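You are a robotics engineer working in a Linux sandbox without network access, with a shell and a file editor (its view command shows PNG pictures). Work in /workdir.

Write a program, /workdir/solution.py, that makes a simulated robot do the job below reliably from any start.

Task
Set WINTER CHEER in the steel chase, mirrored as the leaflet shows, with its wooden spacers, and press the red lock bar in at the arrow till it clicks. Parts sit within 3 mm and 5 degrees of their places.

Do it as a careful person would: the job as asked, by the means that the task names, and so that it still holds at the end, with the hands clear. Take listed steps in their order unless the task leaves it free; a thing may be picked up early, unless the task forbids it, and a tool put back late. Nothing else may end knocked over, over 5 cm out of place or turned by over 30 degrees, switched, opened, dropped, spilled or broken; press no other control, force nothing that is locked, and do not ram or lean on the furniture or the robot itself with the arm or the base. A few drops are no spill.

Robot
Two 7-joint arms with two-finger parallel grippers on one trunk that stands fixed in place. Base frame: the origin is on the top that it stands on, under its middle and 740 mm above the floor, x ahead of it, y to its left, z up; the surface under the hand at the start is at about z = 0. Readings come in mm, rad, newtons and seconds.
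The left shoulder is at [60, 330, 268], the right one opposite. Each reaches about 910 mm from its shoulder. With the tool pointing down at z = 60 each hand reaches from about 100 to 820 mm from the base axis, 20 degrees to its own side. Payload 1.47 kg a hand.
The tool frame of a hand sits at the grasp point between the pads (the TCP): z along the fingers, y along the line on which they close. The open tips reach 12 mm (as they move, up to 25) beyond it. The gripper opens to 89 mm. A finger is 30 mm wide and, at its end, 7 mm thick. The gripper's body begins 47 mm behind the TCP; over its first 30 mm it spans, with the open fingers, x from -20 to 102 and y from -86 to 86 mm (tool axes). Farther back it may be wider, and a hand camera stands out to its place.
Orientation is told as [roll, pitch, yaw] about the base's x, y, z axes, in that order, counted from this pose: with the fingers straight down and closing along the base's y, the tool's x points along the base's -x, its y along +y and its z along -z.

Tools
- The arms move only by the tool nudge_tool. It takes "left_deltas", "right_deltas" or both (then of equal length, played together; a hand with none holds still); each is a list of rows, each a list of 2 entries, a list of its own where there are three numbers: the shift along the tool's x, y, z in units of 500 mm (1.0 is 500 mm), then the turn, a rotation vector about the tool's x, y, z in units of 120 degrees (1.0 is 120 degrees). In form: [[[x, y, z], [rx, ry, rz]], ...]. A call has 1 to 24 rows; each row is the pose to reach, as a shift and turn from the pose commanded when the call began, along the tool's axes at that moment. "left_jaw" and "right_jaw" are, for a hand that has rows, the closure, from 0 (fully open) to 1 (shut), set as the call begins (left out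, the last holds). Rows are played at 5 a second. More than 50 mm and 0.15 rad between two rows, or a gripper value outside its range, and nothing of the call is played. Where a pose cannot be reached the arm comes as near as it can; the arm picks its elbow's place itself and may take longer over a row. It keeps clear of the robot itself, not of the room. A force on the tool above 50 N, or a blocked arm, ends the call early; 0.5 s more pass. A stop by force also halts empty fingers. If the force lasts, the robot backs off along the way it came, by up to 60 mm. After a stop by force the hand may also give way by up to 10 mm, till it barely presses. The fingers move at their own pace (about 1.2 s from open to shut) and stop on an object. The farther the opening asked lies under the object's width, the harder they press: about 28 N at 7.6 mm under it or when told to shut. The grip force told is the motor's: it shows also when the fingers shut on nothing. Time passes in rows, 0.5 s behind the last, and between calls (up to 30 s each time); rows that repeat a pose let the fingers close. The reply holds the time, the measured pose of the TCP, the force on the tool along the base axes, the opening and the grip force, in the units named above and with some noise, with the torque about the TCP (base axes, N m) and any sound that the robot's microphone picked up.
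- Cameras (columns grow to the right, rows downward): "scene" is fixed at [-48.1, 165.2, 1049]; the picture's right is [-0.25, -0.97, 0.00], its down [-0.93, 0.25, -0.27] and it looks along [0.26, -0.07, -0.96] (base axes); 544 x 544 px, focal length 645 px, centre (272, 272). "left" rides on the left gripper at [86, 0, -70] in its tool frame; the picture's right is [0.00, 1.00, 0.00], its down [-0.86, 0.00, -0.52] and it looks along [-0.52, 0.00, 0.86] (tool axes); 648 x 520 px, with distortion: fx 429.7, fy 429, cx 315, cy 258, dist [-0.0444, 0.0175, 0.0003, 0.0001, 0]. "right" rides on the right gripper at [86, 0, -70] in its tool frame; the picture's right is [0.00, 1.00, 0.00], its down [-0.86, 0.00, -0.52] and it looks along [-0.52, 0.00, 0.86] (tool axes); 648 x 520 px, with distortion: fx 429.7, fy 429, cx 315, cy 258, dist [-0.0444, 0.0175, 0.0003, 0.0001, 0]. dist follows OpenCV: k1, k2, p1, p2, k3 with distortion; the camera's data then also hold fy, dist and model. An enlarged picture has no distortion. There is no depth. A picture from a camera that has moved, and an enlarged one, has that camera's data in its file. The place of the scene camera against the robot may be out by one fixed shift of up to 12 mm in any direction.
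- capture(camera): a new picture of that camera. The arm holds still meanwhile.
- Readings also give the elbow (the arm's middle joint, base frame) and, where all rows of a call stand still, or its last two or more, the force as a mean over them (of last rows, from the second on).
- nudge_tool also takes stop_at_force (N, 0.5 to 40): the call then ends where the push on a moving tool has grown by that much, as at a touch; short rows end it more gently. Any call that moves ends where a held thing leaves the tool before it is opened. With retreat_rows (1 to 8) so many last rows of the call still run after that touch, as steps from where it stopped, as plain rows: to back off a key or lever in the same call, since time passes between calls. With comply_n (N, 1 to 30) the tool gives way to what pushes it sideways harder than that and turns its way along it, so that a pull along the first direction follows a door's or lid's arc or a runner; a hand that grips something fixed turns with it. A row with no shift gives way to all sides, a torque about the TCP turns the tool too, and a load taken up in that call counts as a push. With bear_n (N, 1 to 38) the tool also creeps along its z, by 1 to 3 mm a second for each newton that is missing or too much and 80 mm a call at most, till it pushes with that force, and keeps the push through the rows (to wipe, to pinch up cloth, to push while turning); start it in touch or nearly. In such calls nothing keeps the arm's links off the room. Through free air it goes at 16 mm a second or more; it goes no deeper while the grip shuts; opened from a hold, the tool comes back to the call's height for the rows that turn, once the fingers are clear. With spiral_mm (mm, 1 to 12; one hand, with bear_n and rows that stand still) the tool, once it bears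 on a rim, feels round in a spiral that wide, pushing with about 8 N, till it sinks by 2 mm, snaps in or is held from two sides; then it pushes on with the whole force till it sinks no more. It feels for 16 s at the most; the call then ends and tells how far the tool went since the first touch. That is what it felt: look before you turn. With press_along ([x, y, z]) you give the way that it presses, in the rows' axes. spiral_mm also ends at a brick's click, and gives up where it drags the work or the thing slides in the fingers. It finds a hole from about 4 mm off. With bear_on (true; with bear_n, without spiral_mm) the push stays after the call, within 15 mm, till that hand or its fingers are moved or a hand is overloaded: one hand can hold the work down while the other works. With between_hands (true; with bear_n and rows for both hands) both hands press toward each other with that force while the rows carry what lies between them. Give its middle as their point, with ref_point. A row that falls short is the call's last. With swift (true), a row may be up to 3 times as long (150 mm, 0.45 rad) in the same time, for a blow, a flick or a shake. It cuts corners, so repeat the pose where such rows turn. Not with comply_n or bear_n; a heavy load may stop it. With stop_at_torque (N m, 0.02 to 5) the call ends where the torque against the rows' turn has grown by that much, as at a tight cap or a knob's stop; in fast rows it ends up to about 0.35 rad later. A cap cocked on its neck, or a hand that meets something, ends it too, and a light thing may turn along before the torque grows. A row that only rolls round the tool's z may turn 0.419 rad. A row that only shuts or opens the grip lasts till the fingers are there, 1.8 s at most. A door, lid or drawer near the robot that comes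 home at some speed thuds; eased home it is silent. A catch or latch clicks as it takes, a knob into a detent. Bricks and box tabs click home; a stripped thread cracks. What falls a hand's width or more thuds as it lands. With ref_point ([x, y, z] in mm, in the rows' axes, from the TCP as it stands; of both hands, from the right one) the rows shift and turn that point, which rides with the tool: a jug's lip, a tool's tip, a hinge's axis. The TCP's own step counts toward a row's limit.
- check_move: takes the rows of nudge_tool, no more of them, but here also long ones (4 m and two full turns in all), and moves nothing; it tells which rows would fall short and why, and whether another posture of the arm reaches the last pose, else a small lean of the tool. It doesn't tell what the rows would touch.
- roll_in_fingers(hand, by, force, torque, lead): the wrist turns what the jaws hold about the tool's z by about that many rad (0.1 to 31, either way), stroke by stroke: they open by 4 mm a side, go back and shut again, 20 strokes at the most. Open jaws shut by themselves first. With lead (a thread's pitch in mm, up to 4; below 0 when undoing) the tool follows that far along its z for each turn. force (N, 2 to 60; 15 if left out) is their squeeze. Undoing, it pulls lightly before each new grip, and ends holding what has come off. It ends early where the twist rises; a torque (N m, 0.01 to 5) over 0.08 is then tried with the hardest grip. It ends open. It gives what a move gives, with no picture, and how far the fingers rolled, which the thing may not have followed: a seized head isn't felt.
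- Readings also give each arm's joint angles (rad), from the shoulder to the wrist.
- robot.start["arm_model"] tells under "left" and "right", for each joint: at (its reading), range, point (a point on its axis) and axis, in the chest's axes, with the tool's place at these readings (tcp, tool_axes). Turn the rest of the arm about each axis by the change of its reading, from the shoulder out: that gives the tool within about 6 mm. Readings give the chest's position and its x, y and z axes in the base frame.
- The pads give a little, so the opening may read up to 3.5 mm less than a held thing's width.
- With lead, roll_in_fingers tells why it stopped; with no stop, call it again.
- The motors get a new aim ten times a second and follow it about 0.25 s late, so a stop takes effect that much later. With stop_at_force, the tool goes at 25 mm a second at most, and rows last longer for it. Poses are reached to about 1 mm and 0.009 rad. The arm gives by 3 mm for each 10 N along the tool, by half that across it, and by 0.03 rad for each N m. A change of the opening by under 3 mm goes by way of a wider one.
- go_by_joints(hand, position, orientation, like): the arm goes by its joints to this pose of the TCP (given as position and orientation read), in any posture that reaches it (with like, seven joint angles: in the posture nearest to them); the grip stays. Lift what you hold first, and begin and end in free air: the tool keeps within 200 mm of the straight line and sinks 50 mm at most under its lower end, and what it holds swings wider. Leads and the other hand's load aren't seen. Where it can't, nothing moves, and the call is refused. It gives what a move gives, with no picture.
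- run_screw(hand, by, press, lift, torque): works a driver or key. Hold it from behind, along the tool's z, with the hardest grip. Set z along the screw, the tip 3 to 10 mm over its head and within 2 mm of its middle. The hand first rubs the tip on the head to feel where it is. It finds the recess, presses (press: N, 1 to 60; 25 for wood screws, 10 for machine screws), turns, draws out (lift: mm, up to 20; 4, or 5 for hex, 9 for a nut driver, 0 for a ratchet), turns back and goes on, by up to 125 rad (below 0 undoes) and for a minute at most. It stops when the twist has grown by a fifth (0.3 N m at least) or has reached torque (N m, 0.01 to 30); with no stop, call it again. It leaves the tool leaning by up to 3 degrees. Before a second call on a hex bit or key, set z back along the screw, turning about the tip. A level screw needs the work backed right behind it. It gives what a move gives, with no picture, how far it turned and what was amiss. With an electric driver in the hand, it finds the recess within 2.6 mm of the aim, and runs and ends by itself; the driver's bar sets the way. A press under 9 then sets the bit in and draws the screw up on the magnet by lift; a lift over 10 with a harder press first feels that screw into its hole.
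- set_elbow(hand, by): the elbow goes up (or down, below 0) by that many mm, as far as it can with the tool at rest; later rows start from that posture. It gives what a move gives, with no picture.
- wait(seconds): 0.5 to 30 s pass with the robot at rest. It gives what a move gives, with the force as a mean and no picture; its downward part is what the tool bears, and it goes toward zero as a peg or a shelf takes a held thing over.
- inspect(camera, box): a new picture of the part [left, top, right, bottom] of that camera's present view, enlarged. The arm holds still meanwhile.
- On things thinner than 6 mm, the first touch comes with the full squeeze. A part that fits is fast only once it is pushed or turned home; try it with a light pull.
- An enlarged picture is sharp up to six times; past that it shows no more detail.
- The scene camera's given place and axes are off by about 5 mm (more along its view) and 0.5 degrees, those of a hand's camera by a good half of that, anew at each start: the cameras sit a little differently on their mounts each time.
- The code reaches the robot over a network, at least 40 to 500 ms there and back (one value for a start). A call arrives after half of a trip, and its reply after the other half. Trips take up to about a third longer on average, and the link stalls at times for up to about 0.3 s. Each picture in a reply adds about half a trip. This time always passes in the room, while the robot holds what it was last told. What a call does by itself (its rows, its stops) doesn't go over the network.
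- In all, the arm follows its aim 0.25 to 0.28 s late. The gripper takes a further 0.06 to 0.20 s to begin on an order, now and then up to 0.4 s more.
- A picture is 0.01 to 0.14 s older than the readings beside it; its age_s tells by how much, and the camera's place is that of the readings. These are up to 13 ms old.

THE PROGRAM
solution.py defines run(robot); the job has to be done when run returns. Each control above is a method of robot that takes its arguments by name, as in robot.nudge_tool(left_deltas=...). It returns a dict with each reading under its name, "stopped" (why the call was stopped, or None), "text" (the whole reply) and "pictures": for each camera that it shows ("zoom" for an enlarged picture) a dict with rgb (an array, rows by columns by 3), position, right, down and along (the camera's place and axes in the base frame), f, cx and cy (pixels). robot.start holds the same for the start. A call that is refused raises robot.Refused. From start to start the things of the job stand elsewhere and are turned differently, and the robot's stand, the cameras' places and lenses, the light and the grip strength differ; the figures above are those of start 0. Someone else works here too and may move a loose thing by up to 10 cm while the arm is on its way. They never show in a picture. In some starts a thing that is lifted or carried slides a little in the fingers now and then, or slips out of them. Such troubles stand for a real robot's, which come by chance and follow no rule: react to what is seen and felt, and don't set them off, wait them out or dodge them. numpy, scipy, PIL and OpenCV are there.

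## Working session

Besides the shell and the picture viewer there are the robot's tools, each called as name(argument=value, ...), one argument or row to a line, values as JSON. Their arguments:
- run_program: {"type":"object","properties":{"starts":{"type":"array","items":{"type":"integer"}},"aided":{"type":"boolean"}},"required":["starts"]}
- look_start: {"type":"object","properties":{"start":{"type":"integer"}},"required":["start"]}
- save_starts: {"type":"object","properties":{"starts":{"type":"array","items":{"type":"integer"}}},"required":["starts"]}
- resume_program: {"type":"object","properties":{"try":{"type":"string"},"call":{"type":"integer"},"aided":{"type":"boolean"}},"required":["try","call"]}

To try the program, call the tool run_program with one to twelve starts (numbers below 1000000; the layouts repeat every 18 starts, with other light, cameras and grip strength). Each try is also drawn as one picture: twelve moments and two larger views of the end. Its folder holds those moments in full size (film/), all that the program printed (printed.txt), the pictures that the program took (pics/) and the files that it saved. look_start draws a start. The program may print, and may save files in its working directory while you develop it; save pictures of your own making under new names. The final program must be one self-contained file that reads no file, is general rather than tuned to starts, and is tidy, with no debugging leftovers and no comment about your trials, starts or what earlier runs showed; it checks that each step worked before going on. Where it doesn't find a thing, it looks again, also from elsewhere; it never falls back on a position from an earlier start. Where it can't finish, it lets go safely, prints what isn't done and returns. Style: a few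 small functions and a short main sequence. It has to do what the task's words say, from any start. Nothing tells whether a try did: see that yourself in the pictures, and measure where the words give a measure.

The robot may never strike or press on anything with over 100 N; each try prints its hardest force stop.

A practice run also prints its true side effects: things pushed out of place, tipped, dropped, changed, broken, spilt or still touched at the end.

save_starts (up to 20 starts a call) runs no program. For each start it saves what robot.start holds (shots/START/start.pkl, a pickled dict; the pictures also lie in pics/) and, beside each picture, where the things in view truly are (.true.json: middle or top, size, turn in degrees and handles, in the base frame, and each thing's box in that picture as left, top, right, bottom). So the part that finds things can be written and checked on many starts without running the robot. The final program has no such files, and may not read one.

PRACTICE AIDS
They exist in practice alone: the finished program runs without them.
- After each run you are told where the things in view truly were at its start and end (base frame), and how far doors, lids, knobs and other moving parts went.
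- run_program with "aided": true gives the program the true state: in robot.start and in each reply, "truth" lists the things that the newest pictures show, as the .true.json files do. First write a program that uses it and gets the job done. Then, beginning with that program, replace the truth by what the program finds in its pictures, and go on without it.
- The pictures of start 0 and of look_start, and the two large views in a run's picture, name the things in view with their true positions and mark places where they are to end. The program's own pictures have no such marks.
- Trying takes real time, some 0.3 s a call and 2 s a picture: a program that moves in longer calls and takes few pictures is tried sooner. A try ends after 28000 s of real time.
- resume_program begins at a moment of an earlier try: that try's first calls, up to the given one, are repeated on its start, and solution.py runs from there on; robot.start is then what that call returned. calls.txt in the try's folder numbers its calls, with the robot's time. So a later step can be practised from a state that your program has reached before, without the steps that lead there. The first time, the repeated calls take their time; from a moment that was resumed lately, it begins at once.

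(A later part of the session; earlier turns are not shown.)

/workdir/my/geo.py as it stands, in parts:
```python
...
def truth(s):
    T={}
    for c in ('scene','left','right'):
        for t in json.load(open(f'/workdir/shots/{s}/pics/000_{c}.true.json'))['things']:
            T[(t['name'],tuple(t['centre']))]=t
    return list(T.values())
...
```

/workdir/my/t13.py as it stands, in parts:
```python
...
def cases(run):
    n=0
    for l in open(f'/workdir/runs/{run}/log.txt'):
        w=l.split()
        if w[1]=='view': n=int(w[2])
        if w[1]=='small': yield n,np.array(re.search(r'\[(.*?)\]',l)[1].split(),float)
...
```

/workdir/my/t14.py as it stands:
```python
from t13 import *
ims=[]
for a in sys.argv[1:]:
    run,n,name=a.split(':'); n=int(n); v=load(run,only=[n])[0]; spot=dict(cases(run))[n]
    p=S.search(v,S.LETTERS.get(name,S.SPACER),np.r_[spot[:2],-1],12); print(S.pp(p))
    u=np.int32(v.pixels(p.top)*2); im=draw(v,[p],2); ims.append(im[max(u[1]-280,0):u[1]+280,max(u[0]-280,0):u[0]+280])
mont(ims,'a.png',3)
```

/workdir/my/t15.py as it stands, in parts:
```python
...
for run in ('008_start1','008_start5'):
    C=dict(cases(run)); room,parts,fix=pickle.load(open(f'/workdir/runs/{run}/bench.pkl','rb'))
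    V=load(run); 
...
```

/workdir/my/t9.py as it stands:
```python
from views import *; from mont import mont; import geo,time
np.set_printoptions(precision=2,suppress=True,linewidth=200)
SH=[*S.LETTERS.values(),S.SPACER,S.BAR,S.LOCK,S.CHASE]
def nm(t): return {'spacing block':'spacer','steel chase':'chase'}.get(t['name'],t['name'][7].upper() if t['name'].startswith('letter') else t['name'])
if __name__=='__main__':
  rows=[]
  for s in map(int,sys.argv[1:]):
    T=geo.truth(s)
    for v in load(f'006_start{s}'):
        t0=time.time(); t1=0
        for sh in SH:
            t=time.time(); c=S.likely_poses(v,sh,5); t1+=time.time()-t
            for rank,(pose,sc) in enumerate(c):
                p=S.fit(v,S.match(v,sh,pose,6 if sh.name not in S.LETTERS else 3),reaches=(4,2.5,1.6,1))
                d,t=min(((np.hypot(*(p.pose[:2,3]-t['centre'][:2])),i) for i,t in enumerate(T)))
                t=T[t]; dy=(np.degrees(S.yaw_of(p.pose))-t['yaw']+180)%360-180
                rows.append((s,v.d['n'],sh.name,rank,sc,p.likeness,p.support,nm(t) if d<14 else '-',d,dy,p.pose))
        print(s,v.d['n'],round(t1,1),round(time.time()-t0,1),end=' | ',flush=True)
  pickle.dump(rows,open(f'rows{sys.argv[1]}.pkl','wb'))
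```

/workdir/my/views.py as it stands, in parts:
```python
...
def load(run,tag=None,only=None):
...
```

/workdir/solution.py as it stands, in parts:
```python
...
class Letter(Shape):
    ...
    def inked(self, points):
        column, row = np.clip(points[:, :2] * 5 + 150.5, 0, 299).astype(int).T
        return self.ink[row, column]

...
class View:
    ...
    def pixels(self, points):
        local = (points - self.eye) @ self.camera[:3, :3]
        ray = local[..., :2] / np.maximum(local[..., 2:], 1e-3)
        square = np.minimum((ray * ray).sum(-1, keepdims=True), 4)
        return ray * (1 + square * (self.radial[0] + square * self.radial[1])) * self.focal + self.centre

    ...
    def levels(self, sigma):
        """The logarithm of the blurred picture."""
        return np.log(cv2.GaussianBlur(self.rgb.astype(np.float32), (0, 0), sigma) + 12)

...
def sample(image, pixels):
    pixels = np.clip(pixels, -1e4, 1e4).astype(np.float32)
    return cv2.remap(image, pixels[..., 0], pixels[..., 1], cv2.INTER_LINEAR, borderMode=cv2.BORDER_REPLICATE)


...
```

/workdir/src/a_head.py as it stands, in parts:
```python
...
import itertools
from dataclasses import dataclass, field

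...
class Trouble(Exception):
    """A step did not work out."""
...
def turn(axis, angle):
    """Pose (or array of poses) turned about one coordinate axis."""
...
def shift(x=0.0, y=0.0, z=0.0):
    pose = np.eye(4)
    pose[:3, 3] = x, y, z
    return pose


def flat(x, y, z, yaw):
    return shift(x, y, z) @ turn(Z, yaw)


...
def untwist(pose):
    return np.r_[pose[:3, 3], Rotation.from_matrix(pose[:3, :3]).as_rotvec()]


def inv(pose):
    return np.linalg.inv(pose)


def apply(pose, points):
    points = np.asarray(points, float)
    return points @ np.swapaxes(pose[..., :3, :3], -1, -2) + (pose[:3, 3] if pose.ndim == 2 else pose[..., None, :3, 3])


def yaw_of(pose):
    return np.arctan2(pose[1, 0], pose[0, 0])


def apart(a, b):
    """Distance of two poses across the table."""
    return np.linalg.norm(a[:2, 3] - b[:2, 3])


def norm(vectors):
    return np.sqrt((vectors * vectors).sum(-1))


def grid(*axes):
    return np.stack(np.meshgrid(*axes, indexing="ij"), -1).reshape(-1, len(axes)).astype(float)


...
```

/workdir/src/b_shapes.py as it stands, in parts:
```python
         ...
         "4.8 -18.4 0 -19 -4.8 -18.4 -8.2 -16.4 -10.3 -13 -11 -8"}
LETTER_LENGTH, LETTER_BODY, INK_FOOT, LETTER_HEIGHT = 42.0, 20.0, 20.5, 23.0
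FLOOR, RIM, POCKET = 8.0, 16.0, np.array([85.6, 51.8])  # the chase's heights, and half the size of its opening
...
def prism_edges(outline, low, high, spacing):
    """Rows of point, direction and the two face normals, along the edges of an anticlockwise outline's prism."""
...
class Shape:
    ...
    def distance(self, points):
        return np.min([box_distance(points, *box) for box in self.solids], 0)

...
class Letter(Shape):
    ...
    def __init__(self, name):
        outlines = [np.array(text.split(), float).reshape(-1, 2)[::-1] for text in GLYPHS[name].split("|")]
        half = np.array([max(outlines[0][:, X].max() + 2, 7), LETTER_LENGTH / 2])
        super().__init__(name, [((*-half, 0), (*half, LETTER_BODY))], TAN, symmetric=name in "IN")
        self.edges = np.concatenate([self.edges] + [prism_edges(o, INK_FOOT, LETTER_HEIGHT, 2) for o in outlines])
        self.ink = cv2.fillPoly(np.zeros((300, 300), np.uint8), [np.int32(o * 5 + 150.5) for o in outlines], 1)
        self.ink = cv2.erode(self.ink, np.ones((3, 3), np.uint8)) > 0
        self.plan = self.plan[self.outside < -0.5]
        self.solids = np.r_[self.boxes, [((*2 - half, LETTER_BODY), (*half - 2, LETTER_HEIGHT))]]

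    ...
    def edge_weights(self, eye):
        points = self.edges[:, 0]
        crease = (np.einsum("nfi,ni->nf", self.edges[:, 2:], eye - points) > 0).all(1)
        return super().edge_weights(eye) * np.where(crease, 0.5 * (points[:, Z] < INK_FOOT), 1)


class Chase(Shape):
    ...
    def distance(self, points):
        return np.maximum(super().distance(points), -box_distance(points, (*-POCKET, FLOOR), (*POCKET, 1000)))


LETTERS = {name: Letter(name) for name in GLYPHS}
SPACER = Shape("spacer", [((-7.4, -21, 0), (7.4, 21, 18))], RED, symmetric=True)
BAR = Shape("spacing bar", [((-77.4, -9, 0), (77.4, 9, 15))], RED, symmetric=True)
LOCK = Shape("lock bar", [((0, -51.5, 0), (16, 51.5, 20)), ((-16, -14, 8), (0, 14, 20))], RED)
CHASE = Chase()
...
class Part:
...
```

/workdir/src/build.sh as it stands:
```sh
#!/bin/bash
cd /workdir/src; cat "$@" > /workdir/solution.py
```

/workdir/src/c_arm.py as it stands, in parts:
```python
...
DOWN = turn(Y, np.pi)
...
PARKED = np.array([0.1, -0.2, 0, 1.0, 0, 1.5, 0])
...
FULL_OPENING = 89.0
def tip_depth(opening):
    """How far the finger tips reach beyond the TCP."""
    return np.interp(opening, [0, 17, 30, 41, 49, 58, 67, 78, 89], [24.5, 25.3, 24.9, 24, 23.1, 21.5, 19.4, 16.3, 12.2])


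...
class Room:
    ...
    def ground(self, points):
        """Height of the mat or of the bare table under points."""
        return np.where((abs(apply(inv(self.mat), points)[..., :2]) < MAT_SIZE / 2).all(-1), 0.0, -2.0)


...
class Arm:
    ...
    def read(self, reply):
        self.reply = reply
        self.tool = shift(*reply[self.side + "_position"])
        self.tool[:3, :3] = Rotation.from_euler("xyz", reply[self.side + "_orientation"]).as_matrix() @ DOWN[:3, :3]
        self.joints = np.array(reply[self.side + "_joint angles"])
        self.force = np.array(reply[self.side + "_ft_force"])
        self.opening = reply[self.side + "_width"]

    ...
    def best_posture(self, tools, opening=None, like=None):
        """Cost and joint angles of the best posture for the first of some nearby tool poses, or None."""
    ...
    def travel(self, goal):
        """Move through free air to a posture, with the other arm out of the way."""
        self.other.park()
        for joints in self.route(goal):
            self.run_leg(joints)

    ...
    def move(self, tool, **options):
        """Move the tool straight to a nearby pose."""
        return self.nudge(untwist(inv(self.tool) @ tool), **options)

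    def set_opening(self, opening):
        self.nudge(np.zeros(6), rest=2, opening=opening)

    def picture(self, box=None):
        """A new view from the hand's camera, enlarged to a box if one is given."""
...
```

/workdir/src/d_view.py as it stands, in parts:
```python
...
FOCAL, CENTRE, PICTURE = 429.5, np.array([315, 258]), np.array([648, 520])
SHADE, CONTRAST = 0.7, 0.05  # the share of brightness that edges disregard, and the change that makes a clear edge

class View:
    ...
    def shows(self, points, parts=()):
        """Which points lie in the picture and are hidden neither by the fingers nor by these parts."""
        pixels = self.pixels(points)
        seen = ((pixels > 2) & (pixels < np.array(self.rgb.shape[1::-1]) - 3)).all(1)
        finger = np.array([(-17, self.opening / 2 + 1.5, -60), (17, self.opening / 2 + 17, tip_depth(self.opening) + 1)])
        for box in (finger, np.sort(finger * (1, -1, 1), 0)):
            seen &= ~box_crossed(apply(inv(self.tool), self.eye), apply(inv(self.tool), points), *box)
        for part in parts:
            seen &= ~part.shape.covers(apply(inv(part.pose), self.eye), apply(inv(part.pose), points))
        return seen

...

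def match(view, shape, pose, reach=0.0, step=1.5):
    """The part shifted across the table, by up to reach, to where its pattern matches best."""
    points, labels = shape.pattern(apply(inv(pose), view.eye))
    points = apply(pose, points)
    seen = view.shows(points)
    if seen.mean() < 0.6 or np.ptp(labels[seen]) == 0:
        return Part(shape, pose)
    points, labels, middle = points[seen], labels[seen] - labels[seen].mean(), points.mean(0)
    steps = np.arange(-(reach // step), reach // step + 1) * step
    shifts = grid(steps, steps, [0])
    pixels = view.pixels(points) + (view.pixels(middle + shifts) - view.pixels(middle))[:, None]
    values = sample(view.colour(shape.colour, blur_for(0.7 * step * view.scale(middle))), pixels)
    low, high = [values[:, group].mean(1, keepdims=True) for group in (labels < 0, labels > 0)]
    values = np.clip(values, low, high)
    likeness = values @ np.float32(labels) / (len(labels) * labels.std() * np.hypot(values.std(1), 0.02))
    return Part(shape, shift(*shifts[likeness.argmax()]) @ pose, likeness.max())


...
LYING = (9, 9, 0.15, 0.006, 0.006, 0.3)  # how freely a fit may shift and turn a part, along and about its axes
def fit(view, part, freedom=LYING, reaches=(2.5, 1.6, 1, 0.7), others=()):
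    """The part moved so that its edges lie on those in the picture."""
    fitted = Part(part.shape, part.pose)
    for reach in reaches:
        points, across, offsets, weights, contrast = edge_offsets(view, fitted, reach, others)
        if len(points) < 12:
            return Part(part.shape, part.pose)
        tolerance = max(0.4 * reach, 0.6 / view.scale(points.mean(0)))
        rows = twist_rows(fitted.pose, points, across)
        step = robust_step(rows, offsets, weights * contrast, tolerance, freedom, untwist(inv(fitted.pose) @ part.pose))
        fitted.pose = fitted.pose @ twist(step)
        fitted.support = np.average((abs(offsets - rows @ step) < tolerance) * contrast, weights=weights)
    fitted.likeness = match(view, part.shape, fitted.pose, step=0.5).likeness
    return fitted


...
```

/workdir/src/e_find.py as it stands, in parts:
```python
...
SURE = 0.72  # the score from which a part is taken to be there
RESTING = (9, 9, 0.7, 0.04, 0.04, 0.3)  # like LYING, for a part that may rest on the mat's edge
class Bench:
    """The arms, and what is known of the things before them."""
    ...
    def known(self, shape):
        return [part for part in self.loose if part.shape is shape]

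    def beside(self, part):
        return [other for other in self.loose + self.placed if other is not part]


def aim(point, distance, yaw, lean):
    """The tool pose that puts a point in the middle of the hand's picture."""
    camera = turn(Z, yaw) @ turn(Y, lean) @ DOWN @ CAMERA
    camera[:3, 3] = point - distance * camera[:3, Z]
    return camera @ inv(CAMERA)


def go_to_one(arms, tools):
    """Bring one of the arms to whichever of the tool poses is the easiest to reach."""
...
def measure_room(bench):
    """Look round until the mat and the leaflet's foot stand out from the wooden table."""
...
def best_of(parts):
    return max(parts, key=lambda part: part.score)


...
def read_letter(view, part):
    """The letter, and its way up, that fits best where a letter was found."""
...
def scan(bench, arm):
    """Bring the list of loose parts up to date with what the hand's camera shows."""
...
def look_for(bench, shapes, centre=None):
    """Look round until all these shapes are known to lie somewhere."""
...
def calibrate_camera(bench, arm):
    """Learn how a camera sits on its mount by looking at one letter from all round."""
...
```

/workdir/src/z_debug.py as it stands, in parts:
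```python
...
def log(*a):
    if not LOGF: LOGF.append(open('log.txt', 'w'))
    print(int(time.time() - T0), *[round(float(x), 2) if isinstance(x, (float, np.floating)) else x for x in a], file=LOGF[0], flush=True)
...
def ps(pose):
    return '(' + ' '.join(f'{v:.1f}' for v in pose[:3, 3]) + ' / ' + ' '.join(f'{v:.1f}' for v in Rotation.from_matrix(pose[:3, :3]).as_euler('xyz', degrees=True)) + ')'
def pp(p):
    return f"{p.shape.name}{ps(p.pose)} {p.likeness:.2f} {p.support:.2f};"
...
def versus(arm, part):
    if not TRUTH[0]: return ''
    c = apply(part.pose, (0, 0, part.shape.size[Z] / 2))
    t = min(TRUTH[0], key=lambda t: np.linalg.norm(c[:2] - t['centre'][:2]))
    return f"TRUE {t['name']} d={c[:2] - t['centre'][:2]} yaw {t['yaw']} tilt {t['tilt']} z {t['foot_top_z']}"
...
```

```bash
cd /workdir/src; python3 - <<'E'
s=open('b_shapes.py').read()
s=s.replace("prism_edges(o, INK_FOOT,","prism_edges(o, LETTER_BODY,").replace("LETTER_BODY, INK_FOOT, LETTER_HEIGHT = 42.0, 20.0, 20.5, 23.0","LETTER_BODY, LETTER_HEIGHT = 42.0, 20.4, 23.0").replace("(points[:, Z] < INK_FOOT)","(points[:, Z] <= LETTER_BODY)")
open('b_shapes.py','w').write(s)
s=open('d_view.py').read()
s=s.replace("SHADE, CONTRAST = 0.7,","SHADE, CONTRAST = 0.6,")
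s=s.replace("def match(view, shape, pose, reach=0.0, step=1.5):","def match(view, shape, pose, reach=0.0, step=1.5, others=()):")
s=s.replace('''    seen = view.shows(points)
    if seen.mean() < 0.6 or np.ptp(labels[seen]) == 0:''','''    seen = view.shows(points, others)
    if seen[labels > 0].mean() < 0.5 or seen[labels == 0].sum() < 15:''')
s=s.replace("fitted.pose, step=0.5).likeness","fitted.pose, step=0.5, others=others).likeness")
s=s.replace('''        for part in parts:
            seen &=''','''        for part in parts:
            if part.distance(points).min() < 40:
                seen &=''')
open('d_view.py','w').write(s)
s=open('c_arm.py').read()
s=s.replace('''    def set_opening(self''','''    def settle(self, tool, **options):
        """Move the tool straight to a nearby pose and take out what error remains."""
        for _ in range(4):
            stopped = self.move(tool, **options)
            error = untwist(inv(self.tool) @ tool)
            if stopped or (norm(error[:3]) < 0.4 and norm(error[3:]) < 0.005):
                break
        log('settled', error * (1, 1, 1, 1e3, 1e3, 1e3))  #DEBUG
        return stopped

    def set_opening(self''')
open('c_arm.py','w').write(s)
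E
cat > f_hand.py <<'E'
# ---------------------------------------------------------------- picking up and putting down

RISE = 42  # how far above its place a part is carried
TOUCH = 6  # newtons that end a careful move
HELD = (6, 6, 2, 0.1, 0.1, 0.1)  # like LYING, for a part in the fingers
FINGER_HALF = 15


@dataclass
class Grip:
    pose: np.ndarray  # of the tool, in the part's frame
    width: float


@dataclass
class Plan:
    cost: float
    part: Part
    arm: Arm
    grip: Grip
    joints: np.ndarray
    target: np.ndarray


def grip_at(x, y, height, yaw, width, lean=0.0):
    """The grip that has the finger tips at this place on a part."""
    return Grip(flat(x, y, height, yaw) @ turn(Y, lean) @ DOWN @ shift(z=-tip_depth(width)), width)


def setting_grips(shape):
    """Grips that keep the fingers clear of the chase and of what is in it."""
    if shape is LOCK:
        x, height, width = -FINGER_HALF - 1.5, 10, 28
    elif shape is BAR:
        x, height, width = 0, 5, shape.size[Y]
    else:
        x, height, width = min(shape.size[X] / 2 - FINGER_HALF - 2.2, 0), 11.5 if shape is SPACER else 13, LETTER_LENGTH
    return [grip_at(x, 0, height, yaw, width) for yaw in (0, np.pi)]


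def other_grips(shape):
    """Grips that serve to fetch a part from an awkward place."""
    grips = []
    for quarter, offset, lean in itertools.product(range(4), (0, -0.33, 0.33), (0, -0.35, 0.35)):
        along, across = (Y, X) if quarter % 2 else (X, Y)
        middle, width = np.zeros(2), shape.size[across]
        middle[along] = offset * shape.size[along]
        if shape is LOCK and across == X and offset:
            middle[X], width = 8, 16
        if width < 50:
            grips.append(grip_at(*middle, shape.size[Z] / 2 - 1 + 5 * abs(lean), quarter * np.pi / 2, width, lean))
    return setting_grips(shape) + grips


def free_opening(tool, width, others):
    """The widest opening round a grip at which the fingers are clear of other parts, or None."""
    edge, tip = np.linspace(-FINGER_HALF, FINGER_HALF, 11), tip_depth(width)
    for opening in width + np.array([16, 12, 9, 6, 4]):
        finger = np.concatenate([grid(edge, np.linspace(width / 2 + 2, opening / 2 + thickness, 6), [tip - up])
                                 for up, thickness in ((0, 7), (8, 13), (16, 13))])
        points = apply(tool, np.r_[finger, finger * (1, -1, 1)])
        if all(part.distance(points).min() > 1 for part in others):
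            return opening
    return None


def reach(arm, tool, opening, like=None):
    """Cost and posture above a tool pose, from which the arm can go down to it; or None."""
    return arm.best_posture([shift(z=RISE) @ tool, tool], opening, like)


def pick_options(bench, part, grips):
    """The arms and grips with which a part can be lifted, as plans without a target."""
    for grip, arm in itertools.product(grips, bench.arms):
        tool = part.pose @ grip.pose
        opening = free_opening(tool, grip.width, bench.beside(part))
        if opening and (found := reach(arm, tool, opening)):
            cost = found[0] + 4 / (opening - grip.width) + 10 * (1 + tool[Z, Z])
            yield Plan(cost, part, arm, grip, found[1], None)


def best_plan(options, target):
    """The cheapest of the options that can also put the part at the target, or None."""
    plans = [replace(plan, cost=plan.cost + found[0], target=target) for plan in options
             if (found := reach(plan.arm, target @ plan.grip.pose, plan.grip.width + 8))]
    return min(plans, key=lambda plan: plan.cost, default=None)


def free_spots(bench, part):
    """Poses on the mat with room round them for the part and the fingers, the roomiest first."""
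    outline = grid(*[np.linspace(-r, r, 3 + int(r / 6)) for r in part.shape.size[:2] / 2], [9])
    poses = np.array([bench.room.mat @ flat(x, y, 0, yaw) for x, y, yaw in
                      grid(range(-110, 111, 20), range(-290, 291, 20), np.arange(4) * np.pi / 2)])
    points = apply(poses, outline)
    room = np.min([other.distance(points).min(1) for other in bench.beside(part)], 0)
    room[bench.room.ground(points).min(1) < 0] = 0
    order = np.argsort(norm(poses[:, :2, 3] - (300, 0)) / 15 - np.minimum(room, 45))
    return poses[order[room[order] > 24]]


def plan_move(bench, parts, target):
    """How to bring one of the parts to the target or, failing that, to a spot from which it can be done."""
    direct = best_plan([option for part in parts for option in pick_options(bench, part, setting_grips(part.shape))], target)
    if direct:
        return direct
    for part in parts:
        options = sorted(pick_options(bench, part, other_grips(part.shape)), key=lambda plan: plan.cost)[:8]
        onward = [(arm, grip) for arm in bench.arms for grip in setting_grips(part.shape)
                  if reach(arm, target @ grip.pose, grip.width + 8)]
        for spot in free_spots(bench, part)[:60] if options else ():
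            if any(reach(arm, spot @ grip.pose, FULL_OPENING) for arm, grip in onward) and (plan := best_plan(options, spot)):
                return plan
    raise Trouble(f"the {parts[0].shape.name} cannot be gripped where it lies")


def relocate(view, part, freedom, others=(), reach=8):
    """The best fit of a part near where it is thought to be."""
    starts = part, match(view, part.shape, part.pose, reach, others=others)
    return best_of(fit(view, start, freedom, (4, 2.5, 1.6, 1, 0.7), others) for start in starts)


def confirm(bench, view, part):
    """Measure a loose part anew; it is forgotten if it is no longer there."""
    found = relocate(view, part, RESTING, bench.beside(part))
    if isinstance(part.shape, Letter):
        found = fit(view, read_letter(view, found), RESTING)
        if found.shape.symmetric and found.pose[:3, X] @ part.pose[:3, X] < 0:
            found.pose = found.pose @ turn(Z, np.pi)
    log('confirm', pp(found), versus(None, found))  #DEBUG
    same = found.shape is part.shape and found.pose[:3, X] @ part.pose[:3, X] > 0.9
    part.shape, part.pose = found.shape, found.pose
    bench.loose = [other for other in bench.loose if apart(other.pose, part.pose) > 12] + [part] * bool(found.score > SURE)
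    if found.score < SURE or not same:
        raise Trouble("a part is not where it was seen")


def find_in_hand(arm, view, part, hold):
    """Where a part sits in the tool's frame, given about where it should."""
    found = relocate(view, Part(part.shape, view.tool @ hold), HELD)
    log('in hand', pp(found), 'change', ps(inv(view.tool @ hold) @ found.pose))  #DEBUG
    if found.support < 0.55:
        raise Trouble(f"the {part.shape.name} is not seen in the fingers")
    part.pose = found.pose
    arm.load = apply(inv(view.tool) @ part.pose, part.shape.corners)
    return inv(view.tool) @ part.pose


def check_grip(plan):
    if not -4 < plan.arm.opening - plan.grip.width < 1.5:
        raise Trouble(f"the {plan.part.shape.name} is not in the fingers")


def pick_up(bench, plan):
    """Grip and lift a part. Gives its pose in the tool's frame."""
    arm, part, grip = plan.arm, plan.part, plan.grip
    arm.set_opening(grip.width + 16)
    arm.travel(plan.joints)
    confirm(bench, scan(bench, arm), part)
    if arm.move(shift(z=18) @ part.pose @ grip.pose, stop_at_force=TOUCH):
        raise Trouble("something is in the way of the fingers")
    confirm(bench, arm.picture(), part)
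    tool = part.pose @ grip.pose
    opening = free_opening(tool, grip.width, bench.beside(part))
    if not opening:
        raise Trouble("there is no room for the fingers")
    arm.move(shift(z=15) @ tool, opening=opening, rest=2)
    if arm.settle(tool, row_length=3, stop_at_force=TOUCH):
        raise Trouble("something is in the way of the fingers")
    arm.set_opening(grip.width - 10)
    check_grip(plan)
    bench.loose.remove(part)
    hold = inv(arm.tool) @ part.pose
    arm.move(shift(z=RISE) @ tool)
    check_grip(plan)
    return find_in_hand(arm, arm.picture(), part, hold)


def carry(plan, hold, target):
    """Bring the held part above a target."""
    arm = plan.arm
    found = reach(arm, target @ inv(hold), plan.grip.width + 8, like=0.7 * arm.joints + 0.3 * PARKED)
    if not found:
        raise Trouble("the arm cannot reach the place")
    arm.travel(found[1])
    check_grip(plan)


def let_go(arm):
    arm.set_opening(arm.opening + 7)
    arm.load = np.zeros((0, 3))
    arm.move(shift(z=RISE) @ arm.tool, row_length=10)


def put_down(bench, plan, hold):
    """Stand the held part on a free spot."""
    arm, part = plan.arm, plan.part
    carry(plan, hold, plan.target)
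    hold = find_in_hand(arm, arm.picture(), part, hold)
    arm.move(shift(z=4) @ plan.target @ inv(hold), stop_at_force=TOUCH)
    arm.move(shift(z=-0.5) @ plan.target @ inv(hold), row_length=1.5, stop_at_force=4)
    part.pose = arm.tool @ hold
    if part.pose[Z, 3] > 4:
        raise Trouble("the spot is not free")
    let_go(arm)
    bench.loose.append(part)


# ---------------------------------------------------------------- setting the type

def row(shapes, y):
    """Places, in the chase's frame, of shapes set side by side from the end opposite the arrow."""
    ends = POCKET[X] - np.cumsum([shape.size[X] + 0.1 for shape in shapes])
    return [Part(shape, shift(end + shape.size[X] / 2, y, FLOOR)) for shape, end in zip(shapes, ends)]


SLOTS = (row([BAR], 0) + row([LETTERS[name] for name in "WINTER"], 30.4)
         + row([SPACER, *(LETTERS[name] for name in "CHEER"), SPACER], -30.4)
         + [Part(LOCK, shift(0.3 - POCKET[X], 0, FLOOR))])


def the_chase(bench):
    return bench.known(CHASE)[0]


def track_chase(bench, view, freedom, held=()):
    """Follow the chase, and what is in it, in a new view."""
    chase = the_chase(bench)
    found = fit(view, chase, freedom, (6, 4, 2.5, 1.6, 1, 0.7), [*bench.beside(chase), *held])
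    log('chase', pp(found), 'change', ps(inv(chase.pose) @ found.pose))  #DEBUG
    if found.support < 0.45:
        bench.loose.remove(chase)
        raise Trouble("the chase is not where it was")
    for part in bench.placed:
        part.pose = found.pose @ inv(chase.pose) @ part.pose
    chase.pose = found.pose
    return chase.pose


def look_into_chase(bench, arms, count):
    """Measure the chase and the parts in its first slots."""
    chase = the_chase(bench)
    arm = go_to_one(arms, [aim(chase.top, 240, yaw_of(chase.pose) + k * np.pi / 4, 0.3) @ shift(x=-35) for k in range(8)])
    arm.set_opening(FULL_OPENING)
    view = arm.picture()
    frame = track_chase(bench, view, (9, 9, 0.5, 0.02, 0.02, 0.3))
    expected = bench.placed + [Part(slot.shape, frame @ slot.pose) for slot in SLOTS[len(bench.placed):count]]
    bench.placed = []
    for part, slot in zip(expected, SLOTS):
        found = relocate(view, part, RESTING, [other for other in expected if other is not part], 4)
        log('slot', found.shape.name, ps(inv(frame @ slot.pose) @ found.pose), found.likeness, found.support, versus(arm, found))  #DEBUG
        bench.placed.append(found)


def lower_into(bench, plan, hold, slot):
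    """Lower the held part into its slot, close up to the parts before it."""
    arm, part, side = plan.arm, plan.part, np.sign(slot.pose[Y, 3])
    carry(plan, hold, plan.target @ shift(-4, 2 * side, -FLOOR))
    view = arm.picture()
    hold = find_in_hand(arm, view, part, hold)
    place = track_chase(bench, view, LYING, [part]) @ slot.pose
    tips = apply(inv(hold), grid((-FINGER_HALF, FINGER_HALF), [0], [tip_depth(arm.opening)]))[:, Z].min()
    if part.shape is BAR:
        way = [(-3, -0.4, 11), (-3, -0.4, 1.5), (-0.4, -0.4, 0.5)]
    elif part.shape is LOCK:
        way = [(-5, 0, 26), (-5, 0, 10), (0.6, 0, 10), (0.2, 0, 9), (0.2, 0, 2)]
    else:
        drop = max(BAR.size[Z] + 0.8 - tips, 0.5)
        way = [(-4, 2 * side, 25), (-4, 2 * side, 12), (-3, 0, 10), (-3, 0, drop), (0.2, 0, drop)]
    for point in way:
        stopped = arm.settle(place @ shift(*point) @ inv(hold), row_length=3, stop_at_force=TOUCH)
        log('at', point, ps(inv(place) @ arm.tool @ hold), stopped)  #DEBUG
    arm.picture()  #DEBUG
    if (inv(place) @ arm.tool @ hold)[Z, 3] > 7.5:
        raise Trouble(f"the {part.shape.name} does not go in")
    let_go(arm)


def press_lock(bench):
    """Press the lock bar down with shut fingers."""
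    lock = bench.placed[-1]
    tools = [lock.pose @ grip_at(6, 0, LOCK.size[Z], yaw, 0).pose for yaw in (np.pi / 2, -np.pi / 2, 0, np.pi)]
    (_, joints), arm, tool = min(((found, arm, tool) for arm in bench.arms for tool in tools[:2] if (found := reach(arm, tool, 0))), key=lambda option: option[0][0])
    arm.set_opening(0)
    arm.travel(joints)
    arm.settle(shift(z=8) @ tool)
    for force in (5, 10, 15):
        arm.move(shift(z=-12) @ tool, row_length=0.8, stop_at_force=force)
        if "click" in arm.reply["text"]:
            break
    arm.move(shift(z=RISE) @ tool)


def run(robot):
    bench = Bench(robot)
    measure_room(bench)
    look_for(bench, [CHASE] + [slot.shape for slot in SLOTS])
    for arm in bench.arms:
        calibrate_camera(bench, arm)
    pickle.dump((vars(bench.room), [(p.shape.name, p.pose) for p in bench.loose], [a.camera_fix for a in bench.arms]), open('bench.pkl', 'wb'))  #DEBUG
    look_into_chase(bench, bench.arms, 0)
    while len(bench.placed) < len(SLOTS):
        slot = SLOTS[len(bench.placed)]
        target = the_chase(bench).pose @ slot.pose
        plan = plan_move(bench, bench.known(slot.shape), target)
        log('PLAN', pp(plan.part), plan.arm.side, ps(plan.grip.pose), plan.cost, 'direct' if plan.target is target else ps(plan.target))  #DEBUG
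        hold = pick_up(bench, plan)
        if plan.target is target:
            lower_into(bench, plan, hold, slot)
            look_into_chase(bench, [plan.arm], len(bench.placed) + 1)
        else:
            put_down(bench, plan, hold)
    press_lock(bench)
    look_into_chase(bench, bench.arms, len(SLOTS))


E
cat > mk.sh <<'E'
#!/bin/bash
cd /workdir/src; ./build.sh [a-w]_*.py z_debug.py; cd ..; python3 -c "import solution"
E
chmod +x mk.sh; ./mk.sh
```

```text
(no output)
```

run_program(
  starts=[3,9],
  aided=true,
)

```text
start 3: the program crashed; ended at 207 s after 97 calls; force stops 0; side effects: none; picture: runs/009_start3/film.png
truly, at the start (base frame, mm): steel chase middle [262.0, 40.0, 8.0], turned -90.0 degrees; letter w block middle [525.0, -276.0, 10.0], turned 71.0 degrees; letter i block middle [201.0, -108.0, 12.0], turned 107.0 degrees; letter n block middle [324.0, -310.0, 11.0], turned -16.0 degrees; letter t block middle [109.0, -36.0, 10.0], turned -172.0 degrees; letter e block middle [340.0, 206.0, 12.0], turned -171.0 degrees; letter r block middle [182.0, -235.0, 12.0], turned -85.0 degrees; spacing block middle [198.0, 197.0, 9.0], turned 60.0 degrees; letter c block middle [278.0, -240.0, 12.0], turned 4.0 degrees; letter h block middle [417.0, 124.0, 12.0], turned 29.0 degrees; letter e block middle [481.0, 309.0, 10.0], turned -109.0 degrees; letter e block middle [385.0, -258.0, 12.0], turned 155.0 degrees; letter r block middle [66.0, 119.0, 10.0], turned -76.0 degrees; spacing block middle [414.0, 51.0, 9.0], turned 144.0 degrees; spacing bar middle [365.0, 44.0, 8.0], turned -88.0 degrees; lock bar middle [347.0, 353.0, 10.0], turned 97.0 degrees
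truly, at the end (base frame, mm): steel chase middle [262.0, 40.0, 8.0], turned -90.0 degrees; letter w block middle [525.0, -276.0, 10.0], turned 71.0 degrees; letter i block middle [201.0, -108.0, 12.0], turned 107.0 degrees; letter n block middle [324.0, -310.0, 11.0], turned -16.0 degrees; letter t block middle [109.0, -36.0, 10.0], turned -172.0 degrees; letter e block middle [340.0, 206.0, 12.0], turned -171.0 degrees; spacing block middle [198.0, 197.0, 9.0], turned 60.0 degrees; letter h block middle [417.0, 124.0, 12.0], turned 29.0 degrees; letter e block middle [481.0, 309.0, 10.0], turned -109.0 degrees; letter e block middle [385.0, -258.0, 12.0], turned 155.0 degrees; letter r block middle [66.0, 119.0, 10.0], turned -76.0 degrees; spacing block middle [414.0, 51.0, 9.0], turned 144.0 degrees; spacing bar middle [365.0, 44.0, 8.0], turned -88.0 degrees; lock bar middle [347.0, 353.0, 10.0], turned 97.0 degrees; letter f block middle [378.0, -116.0, 12.0], turned -89.0 degrees; letter m block middle [221.0, -179.0, 12.0], turned -93.0 degrees
Traceback (most recent call last):
  File "solution.py", line 1216, in run
    plan = plan_move(bench, bench.known(slot.shape), target)
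  File "solution.py", line 1015, in plan_move
    direct = best_plan([option for part in parts for option in pick_options(bench, part, setting_grips(part.shape))], target)
  File "solution.py", line 996, in best_plan
    plans = [replace(plan, cost=plan.cost + found[0], target=target) for plan in options
             ^^^^^^^
NameError: name 'replace' is not defined

start 9: the program crashed; ended at 233 s after 128 calls; force stops 0; side effects: none; picture: runs/009_start9/film.png
truly, at the start (base frame, mm): steel chase middle [321.0, -23.0, 8.0], turned -91.0 degrees; letter w block middle [429.0, -249.0, 12.0], turned 80.0 degrees; letter i block middle [488.0, 30.0, 12.0], turned 56.0 degrees; letter n block middle [194.0, -341.0, 10.0], turned -174.0 degrees; letter t block middle [169.0, -139.0, 10.0], turned 76.0 degrees; letter e block middle [323.0, 157.0, 12.0], turned -88.0 degrees; letter r block middle [264.0, -370.0, 10.0], turned 99.0 degrees; spacing block middle [179.0, 165.0, 7.0], turned 105.0 degrees; letter c block middle [527.0, -288.0, 10.0], turned 45.0 degrees; letter h block middle [434.0, 129.0, 12.0], turned -68.0 degrees; letter e block middle [533.0, 256.0, 10.0], turned -37.0 degrees; letter e block middle [310.0, -288.0, 12.0], turned -97.0 degrees; letter r block middle [405.0, 218.0, 12.0], turned -99.0 degrees; spacing block middle [251.0, -172.0, 9.0], turned 94.0 degrees; spacing bar middle [426.0, 4.0, 8.0], turned -94.0 degrees; lock bar middle [392.0, 304.0, 10.0], turned -100.0 degrees
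truly, at the end (base frame, mm): steel chase middle [321.0, -23.0, 8.0], turned -91.0 degrees; letter w block middle [429.0, -249.0, 12.0], turned 80.0 degrees; letter i block middle [488.0, 30.0, 12.0], turned 56.0 degrees; letter n block middle [194.0, -341.0, 10.0], turned -174.0 degrees; letter t block middle [169.0, -139.0, 10.0], turned 76.0 degrees; letter e block middle [323.0, 157.0, 12.0], turned -88.0 degrees; letter r block middle [264.0, -370.0, 10.0], turned 99.0 degrees; spacing block middle [179.0, 165.0, 7.0], turned 105.0 degrees; letter c block middle [527.0, -288.0, 10.0], turned 45.0 degrees; letter h block middle [434.0, 129.0, 12.0], turned -68.0 degrees; letter e block middle [533.0, 256.0, 10.0], turned -37.0 degrees; letter e block middle [310.0, -288.0, 12.0], turned -97.0 degrees; letter r block middle [405.0, 218.0, 12.0], turned -99.0 degrees; spacing block middle [251.0, -172.0, 9.0], turned 94.0 degrees; spacing bar middle [426.0, 4.0, 8.0], turned -94.0 degrees; lock bar middle [392.0, 304.0, 10.0], turned -100.0 degrees
Traceback (most recent call last):
  File "solution.py", line 1208, in run
    look_for(bench, [CHASE] + [slot.shape for slot in SLOTS])
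    ~~~~~~~~^^^^^^^^^^^^^^^^^^^^^^^^^^^^^^^^^^^^^^^^^^^^^^^^^
  File "solution.py", line 887, in look_for
    raise Trouble("not found: " + ", ".join(missing()))
<run_path>.Trouble: not found: R
```

```bash
cd /workdir/src; wc -l *.py ../solution.py; python3 -m pyflakes --version; sed -i 's/import dataclass, field/import dataclass, field, replace/' a_head.py; cd ../runs; tail -4 009_start3/log.txt; grep -E "found|gone" 009_start9/log.txt | cut -c1-100; grep -B2 -E "read .\((40[0-9]\.. 2[12]|26.\.. -3[67])" 009_start9/log.txt | cut -c1-200
```

```text
   102 a_head.py
   145 b_shapes.py
   262 c_arm.py
   195 d_view.py
   208 e_find.py
   315 f_hand.py
     7 x_find.py
    34 x_shapes.py
    33 x_survey.py
    28 z_debug.py
  1255 ../solution.py
  2584 total
230 leg right 204.8 [ 0.81 -0.17  0.44  2.5  -0.32  0.72  1.48] off 0.01
231 nudge right 206.3 [0. 0. 0.] -> [227.3  38.9 146.3] [-0.003, 0.302, -3.133] F [-0.2  0.4 -0.7] w 88.8 0.0 
232 view 44
232 chase chase(261.9 40.0 0.2 / 0.1 -0.1 -90.2) 0.95 0.91; change (-1.0 -2.8 0.1 / 0.3 1.0 -0.7)
53 found lock bar(393.1 304.6 0.3 / -0.2 0.5 -100.0) 0.97 0.86; TRUE lock bar d=[1.11 0.49] yaw -100
53 found chase(321.1 -23.7 2.9 / -0.5 -0.8 -91.1) 0.94 0.85; TRUE steel chase d=[ 0.21 -0.54] yaw -9
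54 found spacing bar(427.2 1.8 0.5 / -3.0 1.6 85.8) 0.83 0.63; TRUE spacing bar d=[ 0.79 -2.  ] yaw 
58 found H(434.3 127.9 2.1 / -0.3 -0.3 -67.8) 0.93 0.94; TRUE letter h block d=[ 0.36 -1.04] yaw -68
61 found E(322.9 157.1 1.0 / 0.6 0.3 -88.4) 0.97 0.91; TRUE letter e block d=[-0.16  0.09] yaw -88.0
64 found R(405.7 217.7 1.7 / 0.5 -0.6 -99.2) 0.93 0.96; TRUE letter r block d=[ 0.64 -0.15] yaw -99.
67 found I(488.9 27.9 0.1 / -0.6 0.0 56.2) 0.98 0.81; TRUE letter i block d=[ 0.81 -2.08] yaw 56.0 t
77 found spacer(179.2 165.5 -2.6 / 0.7 1.1 104.4) 0.95 0.72; TRUE spacing block d=[0.3  0.75] yaw 10
80 found T(168.0 -139.5 -1.4 / -0.1 0.0 76.1) 0.94 0.87; TRUE letter t block d=[-1.03 -0.47] yaw 76.
88 found W(428.1 -250.0 -0.8 / 0.6 1.8 80.6) 0.87 0.81; TRUE letter w block d=[-0.7  -0.68] yaw 80.0
90 found F(426.7 -167.6 0.0 / -0.2 0.1 -88.6) 0.94 0.99; TRUE letter w block d=[-2.26 81.37] yaw 80.
93 found E(309.5 -289.7 -0.3 / 0.7 -0.5 -97.5) 0.97 0.91; TRUE letter e block d=[-0.62 -1.6 ] yaw -9
96 found M(269.4 -229.7 -1.4 / 0.9 -0.5 -92.8) 0.94 0.76; TRUE spacing block d=[ 18.2  -57.56] yaw 9
100 found U(262.8 -369.6 -2.1 / 0.4 -1.1 -80.9) 0.83 0.83; TRUE letter r block d=[-1.32  0.63] yaw 9
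110 found E(533.3 255.2 -1.3 / 0.3 -0.1 -36.6) 0.93 0.79; TRUE letter e block d=[ 0.23 -0.86] yaw -3
113 found U(270.7 268.1 1.1 / -0.0 -0.0 -92.8) 0.97 0.93; TRUE letter e block d=[-52.27 111.13] yaw 
128 found N(193.4 -340.8 -1.7 / -0.3 1.5 -173.4) 0.96 0.88; TRUE letter n block d=[-0.86  0.17] yaw 
131 found C(526.2 -287.5 -1.7 / -0.0 -0.1 45.1) 0.97 0.91; TRUE letter c block d=[-0.8   0.46] yaw 4
137 found spacer(252.1 -173.1 -0.3 / -1.6 0.3 94.0) 0.90 0.99; TRUE spacing block d=[ 0.89 -1.05] ya
63 view 10
64 small [407.1  215.79  19.  ] R(405.7 217.7 1.6 / 0.5 -0.6 -99.2) 0.93 0.92; U(405.7 217.6 1.4 / -0.6 1.7 80.7) 0.79 0.77;
64 read R(405.7 217.7 1.7 / 0.5 -0.6 -99.2) 0.93 0.96; U(405.7 217.7 1.7 / -0.5 1.0 80.6) 0.81 0.76; N(405.7 217.7 1.7 / 0.5 -0.6 -99.2) 0.71 0.78;
--
99 view 22
100 small [ 263.03 -368.76   19.  ] U(262.8 -369.6 -2.1 / 0.4 -1.1 -80.9) 0.83 0.83; R(262.7 -369.4 -2.0 / -0.1 -0.2 99.1) 0.87 0.74;
100 read U(262.8 -369.6 -2.1 / 0.4 -1.1 -80.9) 0.83 0.83; R(262.8 -369.6 -2.1 / -0.2 0.9 99.0) 0.85 0.71; N(262.8 -369.7 -2.1 / 0.2 -0.9 -81.0) 0.79 0.73;
python3.13: No module named pyflakes
```

```bash
cd /workdir/src; ./mk.sh; cd ../my; python3 t14.py 009_start9:22:R 009_start9:22:U 009_start9:18:W; grep -c view ../runs/009_start9/log.txt; grep small ../runs/009_start9/log.txt | cut -c1-110 | awk '$(NF-8)<0.7' | head -0;  python3 t13.py 009_start9
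```

```text
R(262.8 -369.5 -1.4 / -0.3 -0.3 99.0) 0.88 0.76;
U(262.8 -369.7 -1.3 / 0.6 -1.1 -81.0) 0.83 0.85;
W(426.1 -164.9 -0.7 / -0.7 -1.2 -86.1) 0.24 0.31;
63
bad ['9:22 R>U 0.83/0.85']
low 15 ['9:14 spacer>spacer 0.94/0.69', '9:17 W>W 0.87/0.81', '9:20 ->M 0.94/0.79', '9:24 E>E 0.93/0.81', '9:25 ->U 0.97/0.84', '9:15 T>T 0.93/0.88']
margin [(0.032, '9:8 H>H 0.93/0.92', 'H'), (0.099, '9:24 E>E 0.93/0.81', 'F'), (0.127, '9:29 N>N 0.96/0.90', 'H'), (0.134, '9:25 ->U 0.97/0.84', 'H'), (0.137, '9:30 C>C 0.97/0.89', 'C'), (0.148, '9:10 R>R 0.93/0.91', 'U')]
neg ['9:33 ->T 0.55/0.39', '9:56 ->I 0.63/0.27', '9:38 ->T 0.43/0.44', '9:41 ->I 0.39/0.30']
```

View /workdir/my/a.png

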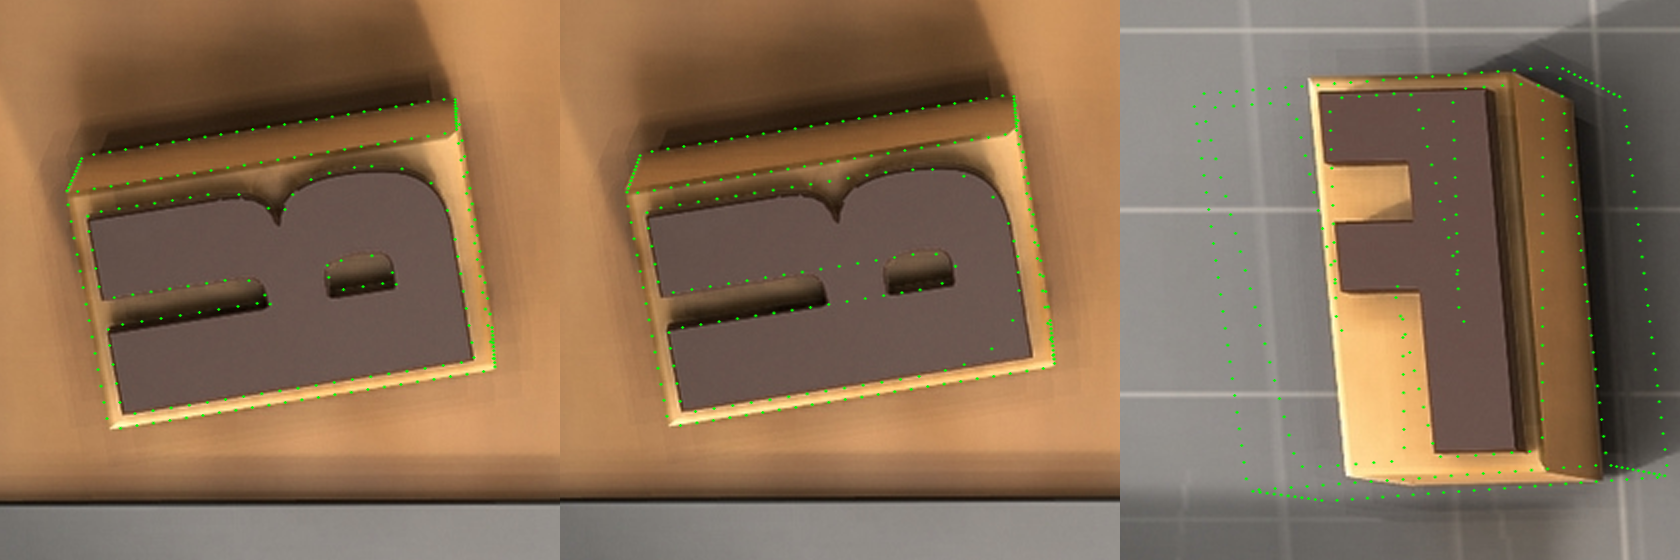

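```bash
cd /workdir/my; cat > t16.py <<'E'
from t13 import *
from solution import *
def misprint(view,shape,pose,area,mode):
    eye=apply(inv(pose),view.eye); P=apply(inv(pose),area)
    dark=shape.inked(P)
    low=P+(P-eye)*(LETTER_HEIGHT-LETTER_BODY)/(eye[Z]-LETTER_HEIGHT)
    side=(shape.inked(low)|shape.inked((P+low)/2))&~dark
    return dark,side
items=[]
for run in sys.argv[1:]:
    s=int(run.split('start')[1])%18; T=geo.truth(s); C=dict(cases(run))
    for v in load(run,only=list(C)):
        spot=C[v.d['n']]; t=min(T+list(v.d['truth']),key=lambda t:np.hypot(*(spot[:2]-t['centre'][:2])))
        if np.hypot(*(spot[:2]-t['centre'][:2]))<22 and nm(t) in LETTERS and nm(t)!='I':
            p=fit(v,match(v,LETTERS[nm(t)],flat(*t['centre'][:2],-1,np.radians(t['yaw'])),8,1),RESTING); items.append((f"{s}:{v.d['n']}",v,p))
for mode in ('tan','tanlin','dist'):
  for weights in ((0,1.25,-1),(0,1,-1),(-.5,1.5,-1),(-1,1.8,-.8)):
    out=[]
    for tag,v,p in items:
        area=apply(p.pose,grid(*[np.arange(-r,r,0.6) for r in p.shape.size[:2]/2-2],[LETTER_HEIGHT]))
        L=sample(v.levels(1.35),v.pixels(area)[None])[0]
        if mode=='tanlin': L=np.log(np.exp(L)-9)
        val=L@weights
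        if mode=='dist': d=L-np.median(L[val<np.percentile(val,50)],0); val=norm(d-.7*d.mean(1,keepdims=True))
        lo,hi=np.percentile(val,(30,96)); val=np.clip((val-lo)/(hi-lo),.15,.6)
        r=[]
        for sh in LETTERS.values():
            if abs(sh.size[X]-p.shape.size[X])>5: continue
            for k in (0,) if sh.symmetric else (0,1):
                dark,side=misprint(v,sh,p.pose@turn(Z,k*np.pi),area,mode)
                r.append((-np.corrcoef(val,dark+side*(0 if mode=='dist' else .6))[0,1],sh.name,k))
        me=[x[0] for x in r if x[1:]==(p.shape.name,0)][0]; o=max(x for x in r if x[1:]!=(p.shape.name,0))
        out.append((round(float(me-o[0]),2),round(float(me),2),tag,p.shape.name+o[1]))
    print(mode,weights,len(out),sorted(out)[:5])
E
python3 t16.py 008_start1 008_start5 009_start3 009_start9
```

```text
tan (0, 1.25, -1) 42 [(0.01, 0.65, '1:25', 'RU'), (0.05, 0.69, '9:22', 'RU'), (0.06, 0.46, '5:12', 'NU'), (0.07, 0.69, '5:15', 'EF'), (0.09, 0.93, '5:29', 'HH')]
tan (0, 1, -1) 42 [(0.1, 0.92, '3:10', 'HH'), (0.11, 0.93, '5:29', 'HH'), (0.12, 0.91, '1:12', 'HH'), (0.12, 0.92, '9:8', 'HH'), (0.13, 0.81, '1:25', 'RU')]
tan (-0.5, 1.5, -1) 42 [(0.1, 0.93, '3:10', 'HH'), (0.11, 0.92, '5:29', 'HH'), (0.12, 0.8, '1:25', 'RU'), (0.12, 0.82, '5:13', 'RU'), (0.12, 0.91, '1:12', 'HH')]
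tan (-1, 1.8, -0.8) 42 [(0.1, 0.79, '1:25', 'RU'), (0.1, 0.94, '3:10', 'HH'), (0.11, 0.81, '5:13', 'RU'), (0.11, 0.92, '5:29', 'HH'), (0.12, 0.92, '1:12', 'HH')]
tanlin (0, 1.25, -1) 42 [(0.03, 0.68, '1:25', 'RU'), (0.08, 0.75, '9:22', 'RU'), (0.09, 0.73, '5:15', 'EF'), (0.1, 0.93, '3:10', 'HH'), (0.1, 0.93, '5:29', 'HH')]
tanlin (0, 1, -1) 42 [(0.1, 0.92, '3:10', 'HH'), (0.11, 0.93, '5:29', 'HH'), (0.12, 0.91, '1:12', 'HH'), (0.12, 0.92, '9:8', 'HH'), (0.13, 0.81, '1:25', 'RU')]
tanlin (-0.5, 1.5, -1) 42 [(0.1, 0.93, '3:10', 'HH'), (0.11, 0.93, '5:29', 'HH'), (0.12, 0.83, '5:13', 'RU'), (0.12, 0.91, '1:12', 'HH'), (0.12, 0.93, '9:8', 'HH')]
tanlin (-1, 1.8, -0.8) 42 [(0.1, 0.94, '3:10', 'HH'), (0.11, 0.79, '1:25', 'RU'), (0.11, 0.81, '5:13', 'RU'), (0.11, 0.92, '5:29', 'HH'), (0.12, 0.92, '1:12', 'HH')]
dist (0, 1.25, -1) 42 [(0.08, 0.55, '5:12', 'NH'), (0.1, 0.78, '5:15', 'EF'), (0.11, 0.9, '1:12', 'HH'), (0.11, 0.94, '3:10', 'HH'), (0.11, 0.94, '5:29', 'HH')]
dist (0, 1, -1) 42 [(0.08, 0.56, '5:12', 'NH'), (0.1, 0.78, '5:15', 'EF'), (0.11, 0.9, '1:12', 'HH'), (0.11, 0.94, '3:10', 'HH'), (0.11, 0.94, '5:29', 'HH')]
dist (-0.5, 1.5, -1) 42 [(0.08, 0.55, '5:12', 'NH'), (0.1, 0.78, '5:15', 'EF'), (0.11, 0.9, '1:12', 'HH'), (0.11, 0.94, '3:10', 'HH'), (0.11, 0.94, '5:29', 'HH')]
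dist (-1, 1.8, -0.8) 42 [(0.08, 0.55, '5:12', 'NH'), (0.1, 0.78, '5:15', 'EF'), (0.11, 0.9, '1:12', 'HH'), (0.11, 0.93, '5:29', 'HH'), (0.11, 0.94, '3:10', 'HH')]
```

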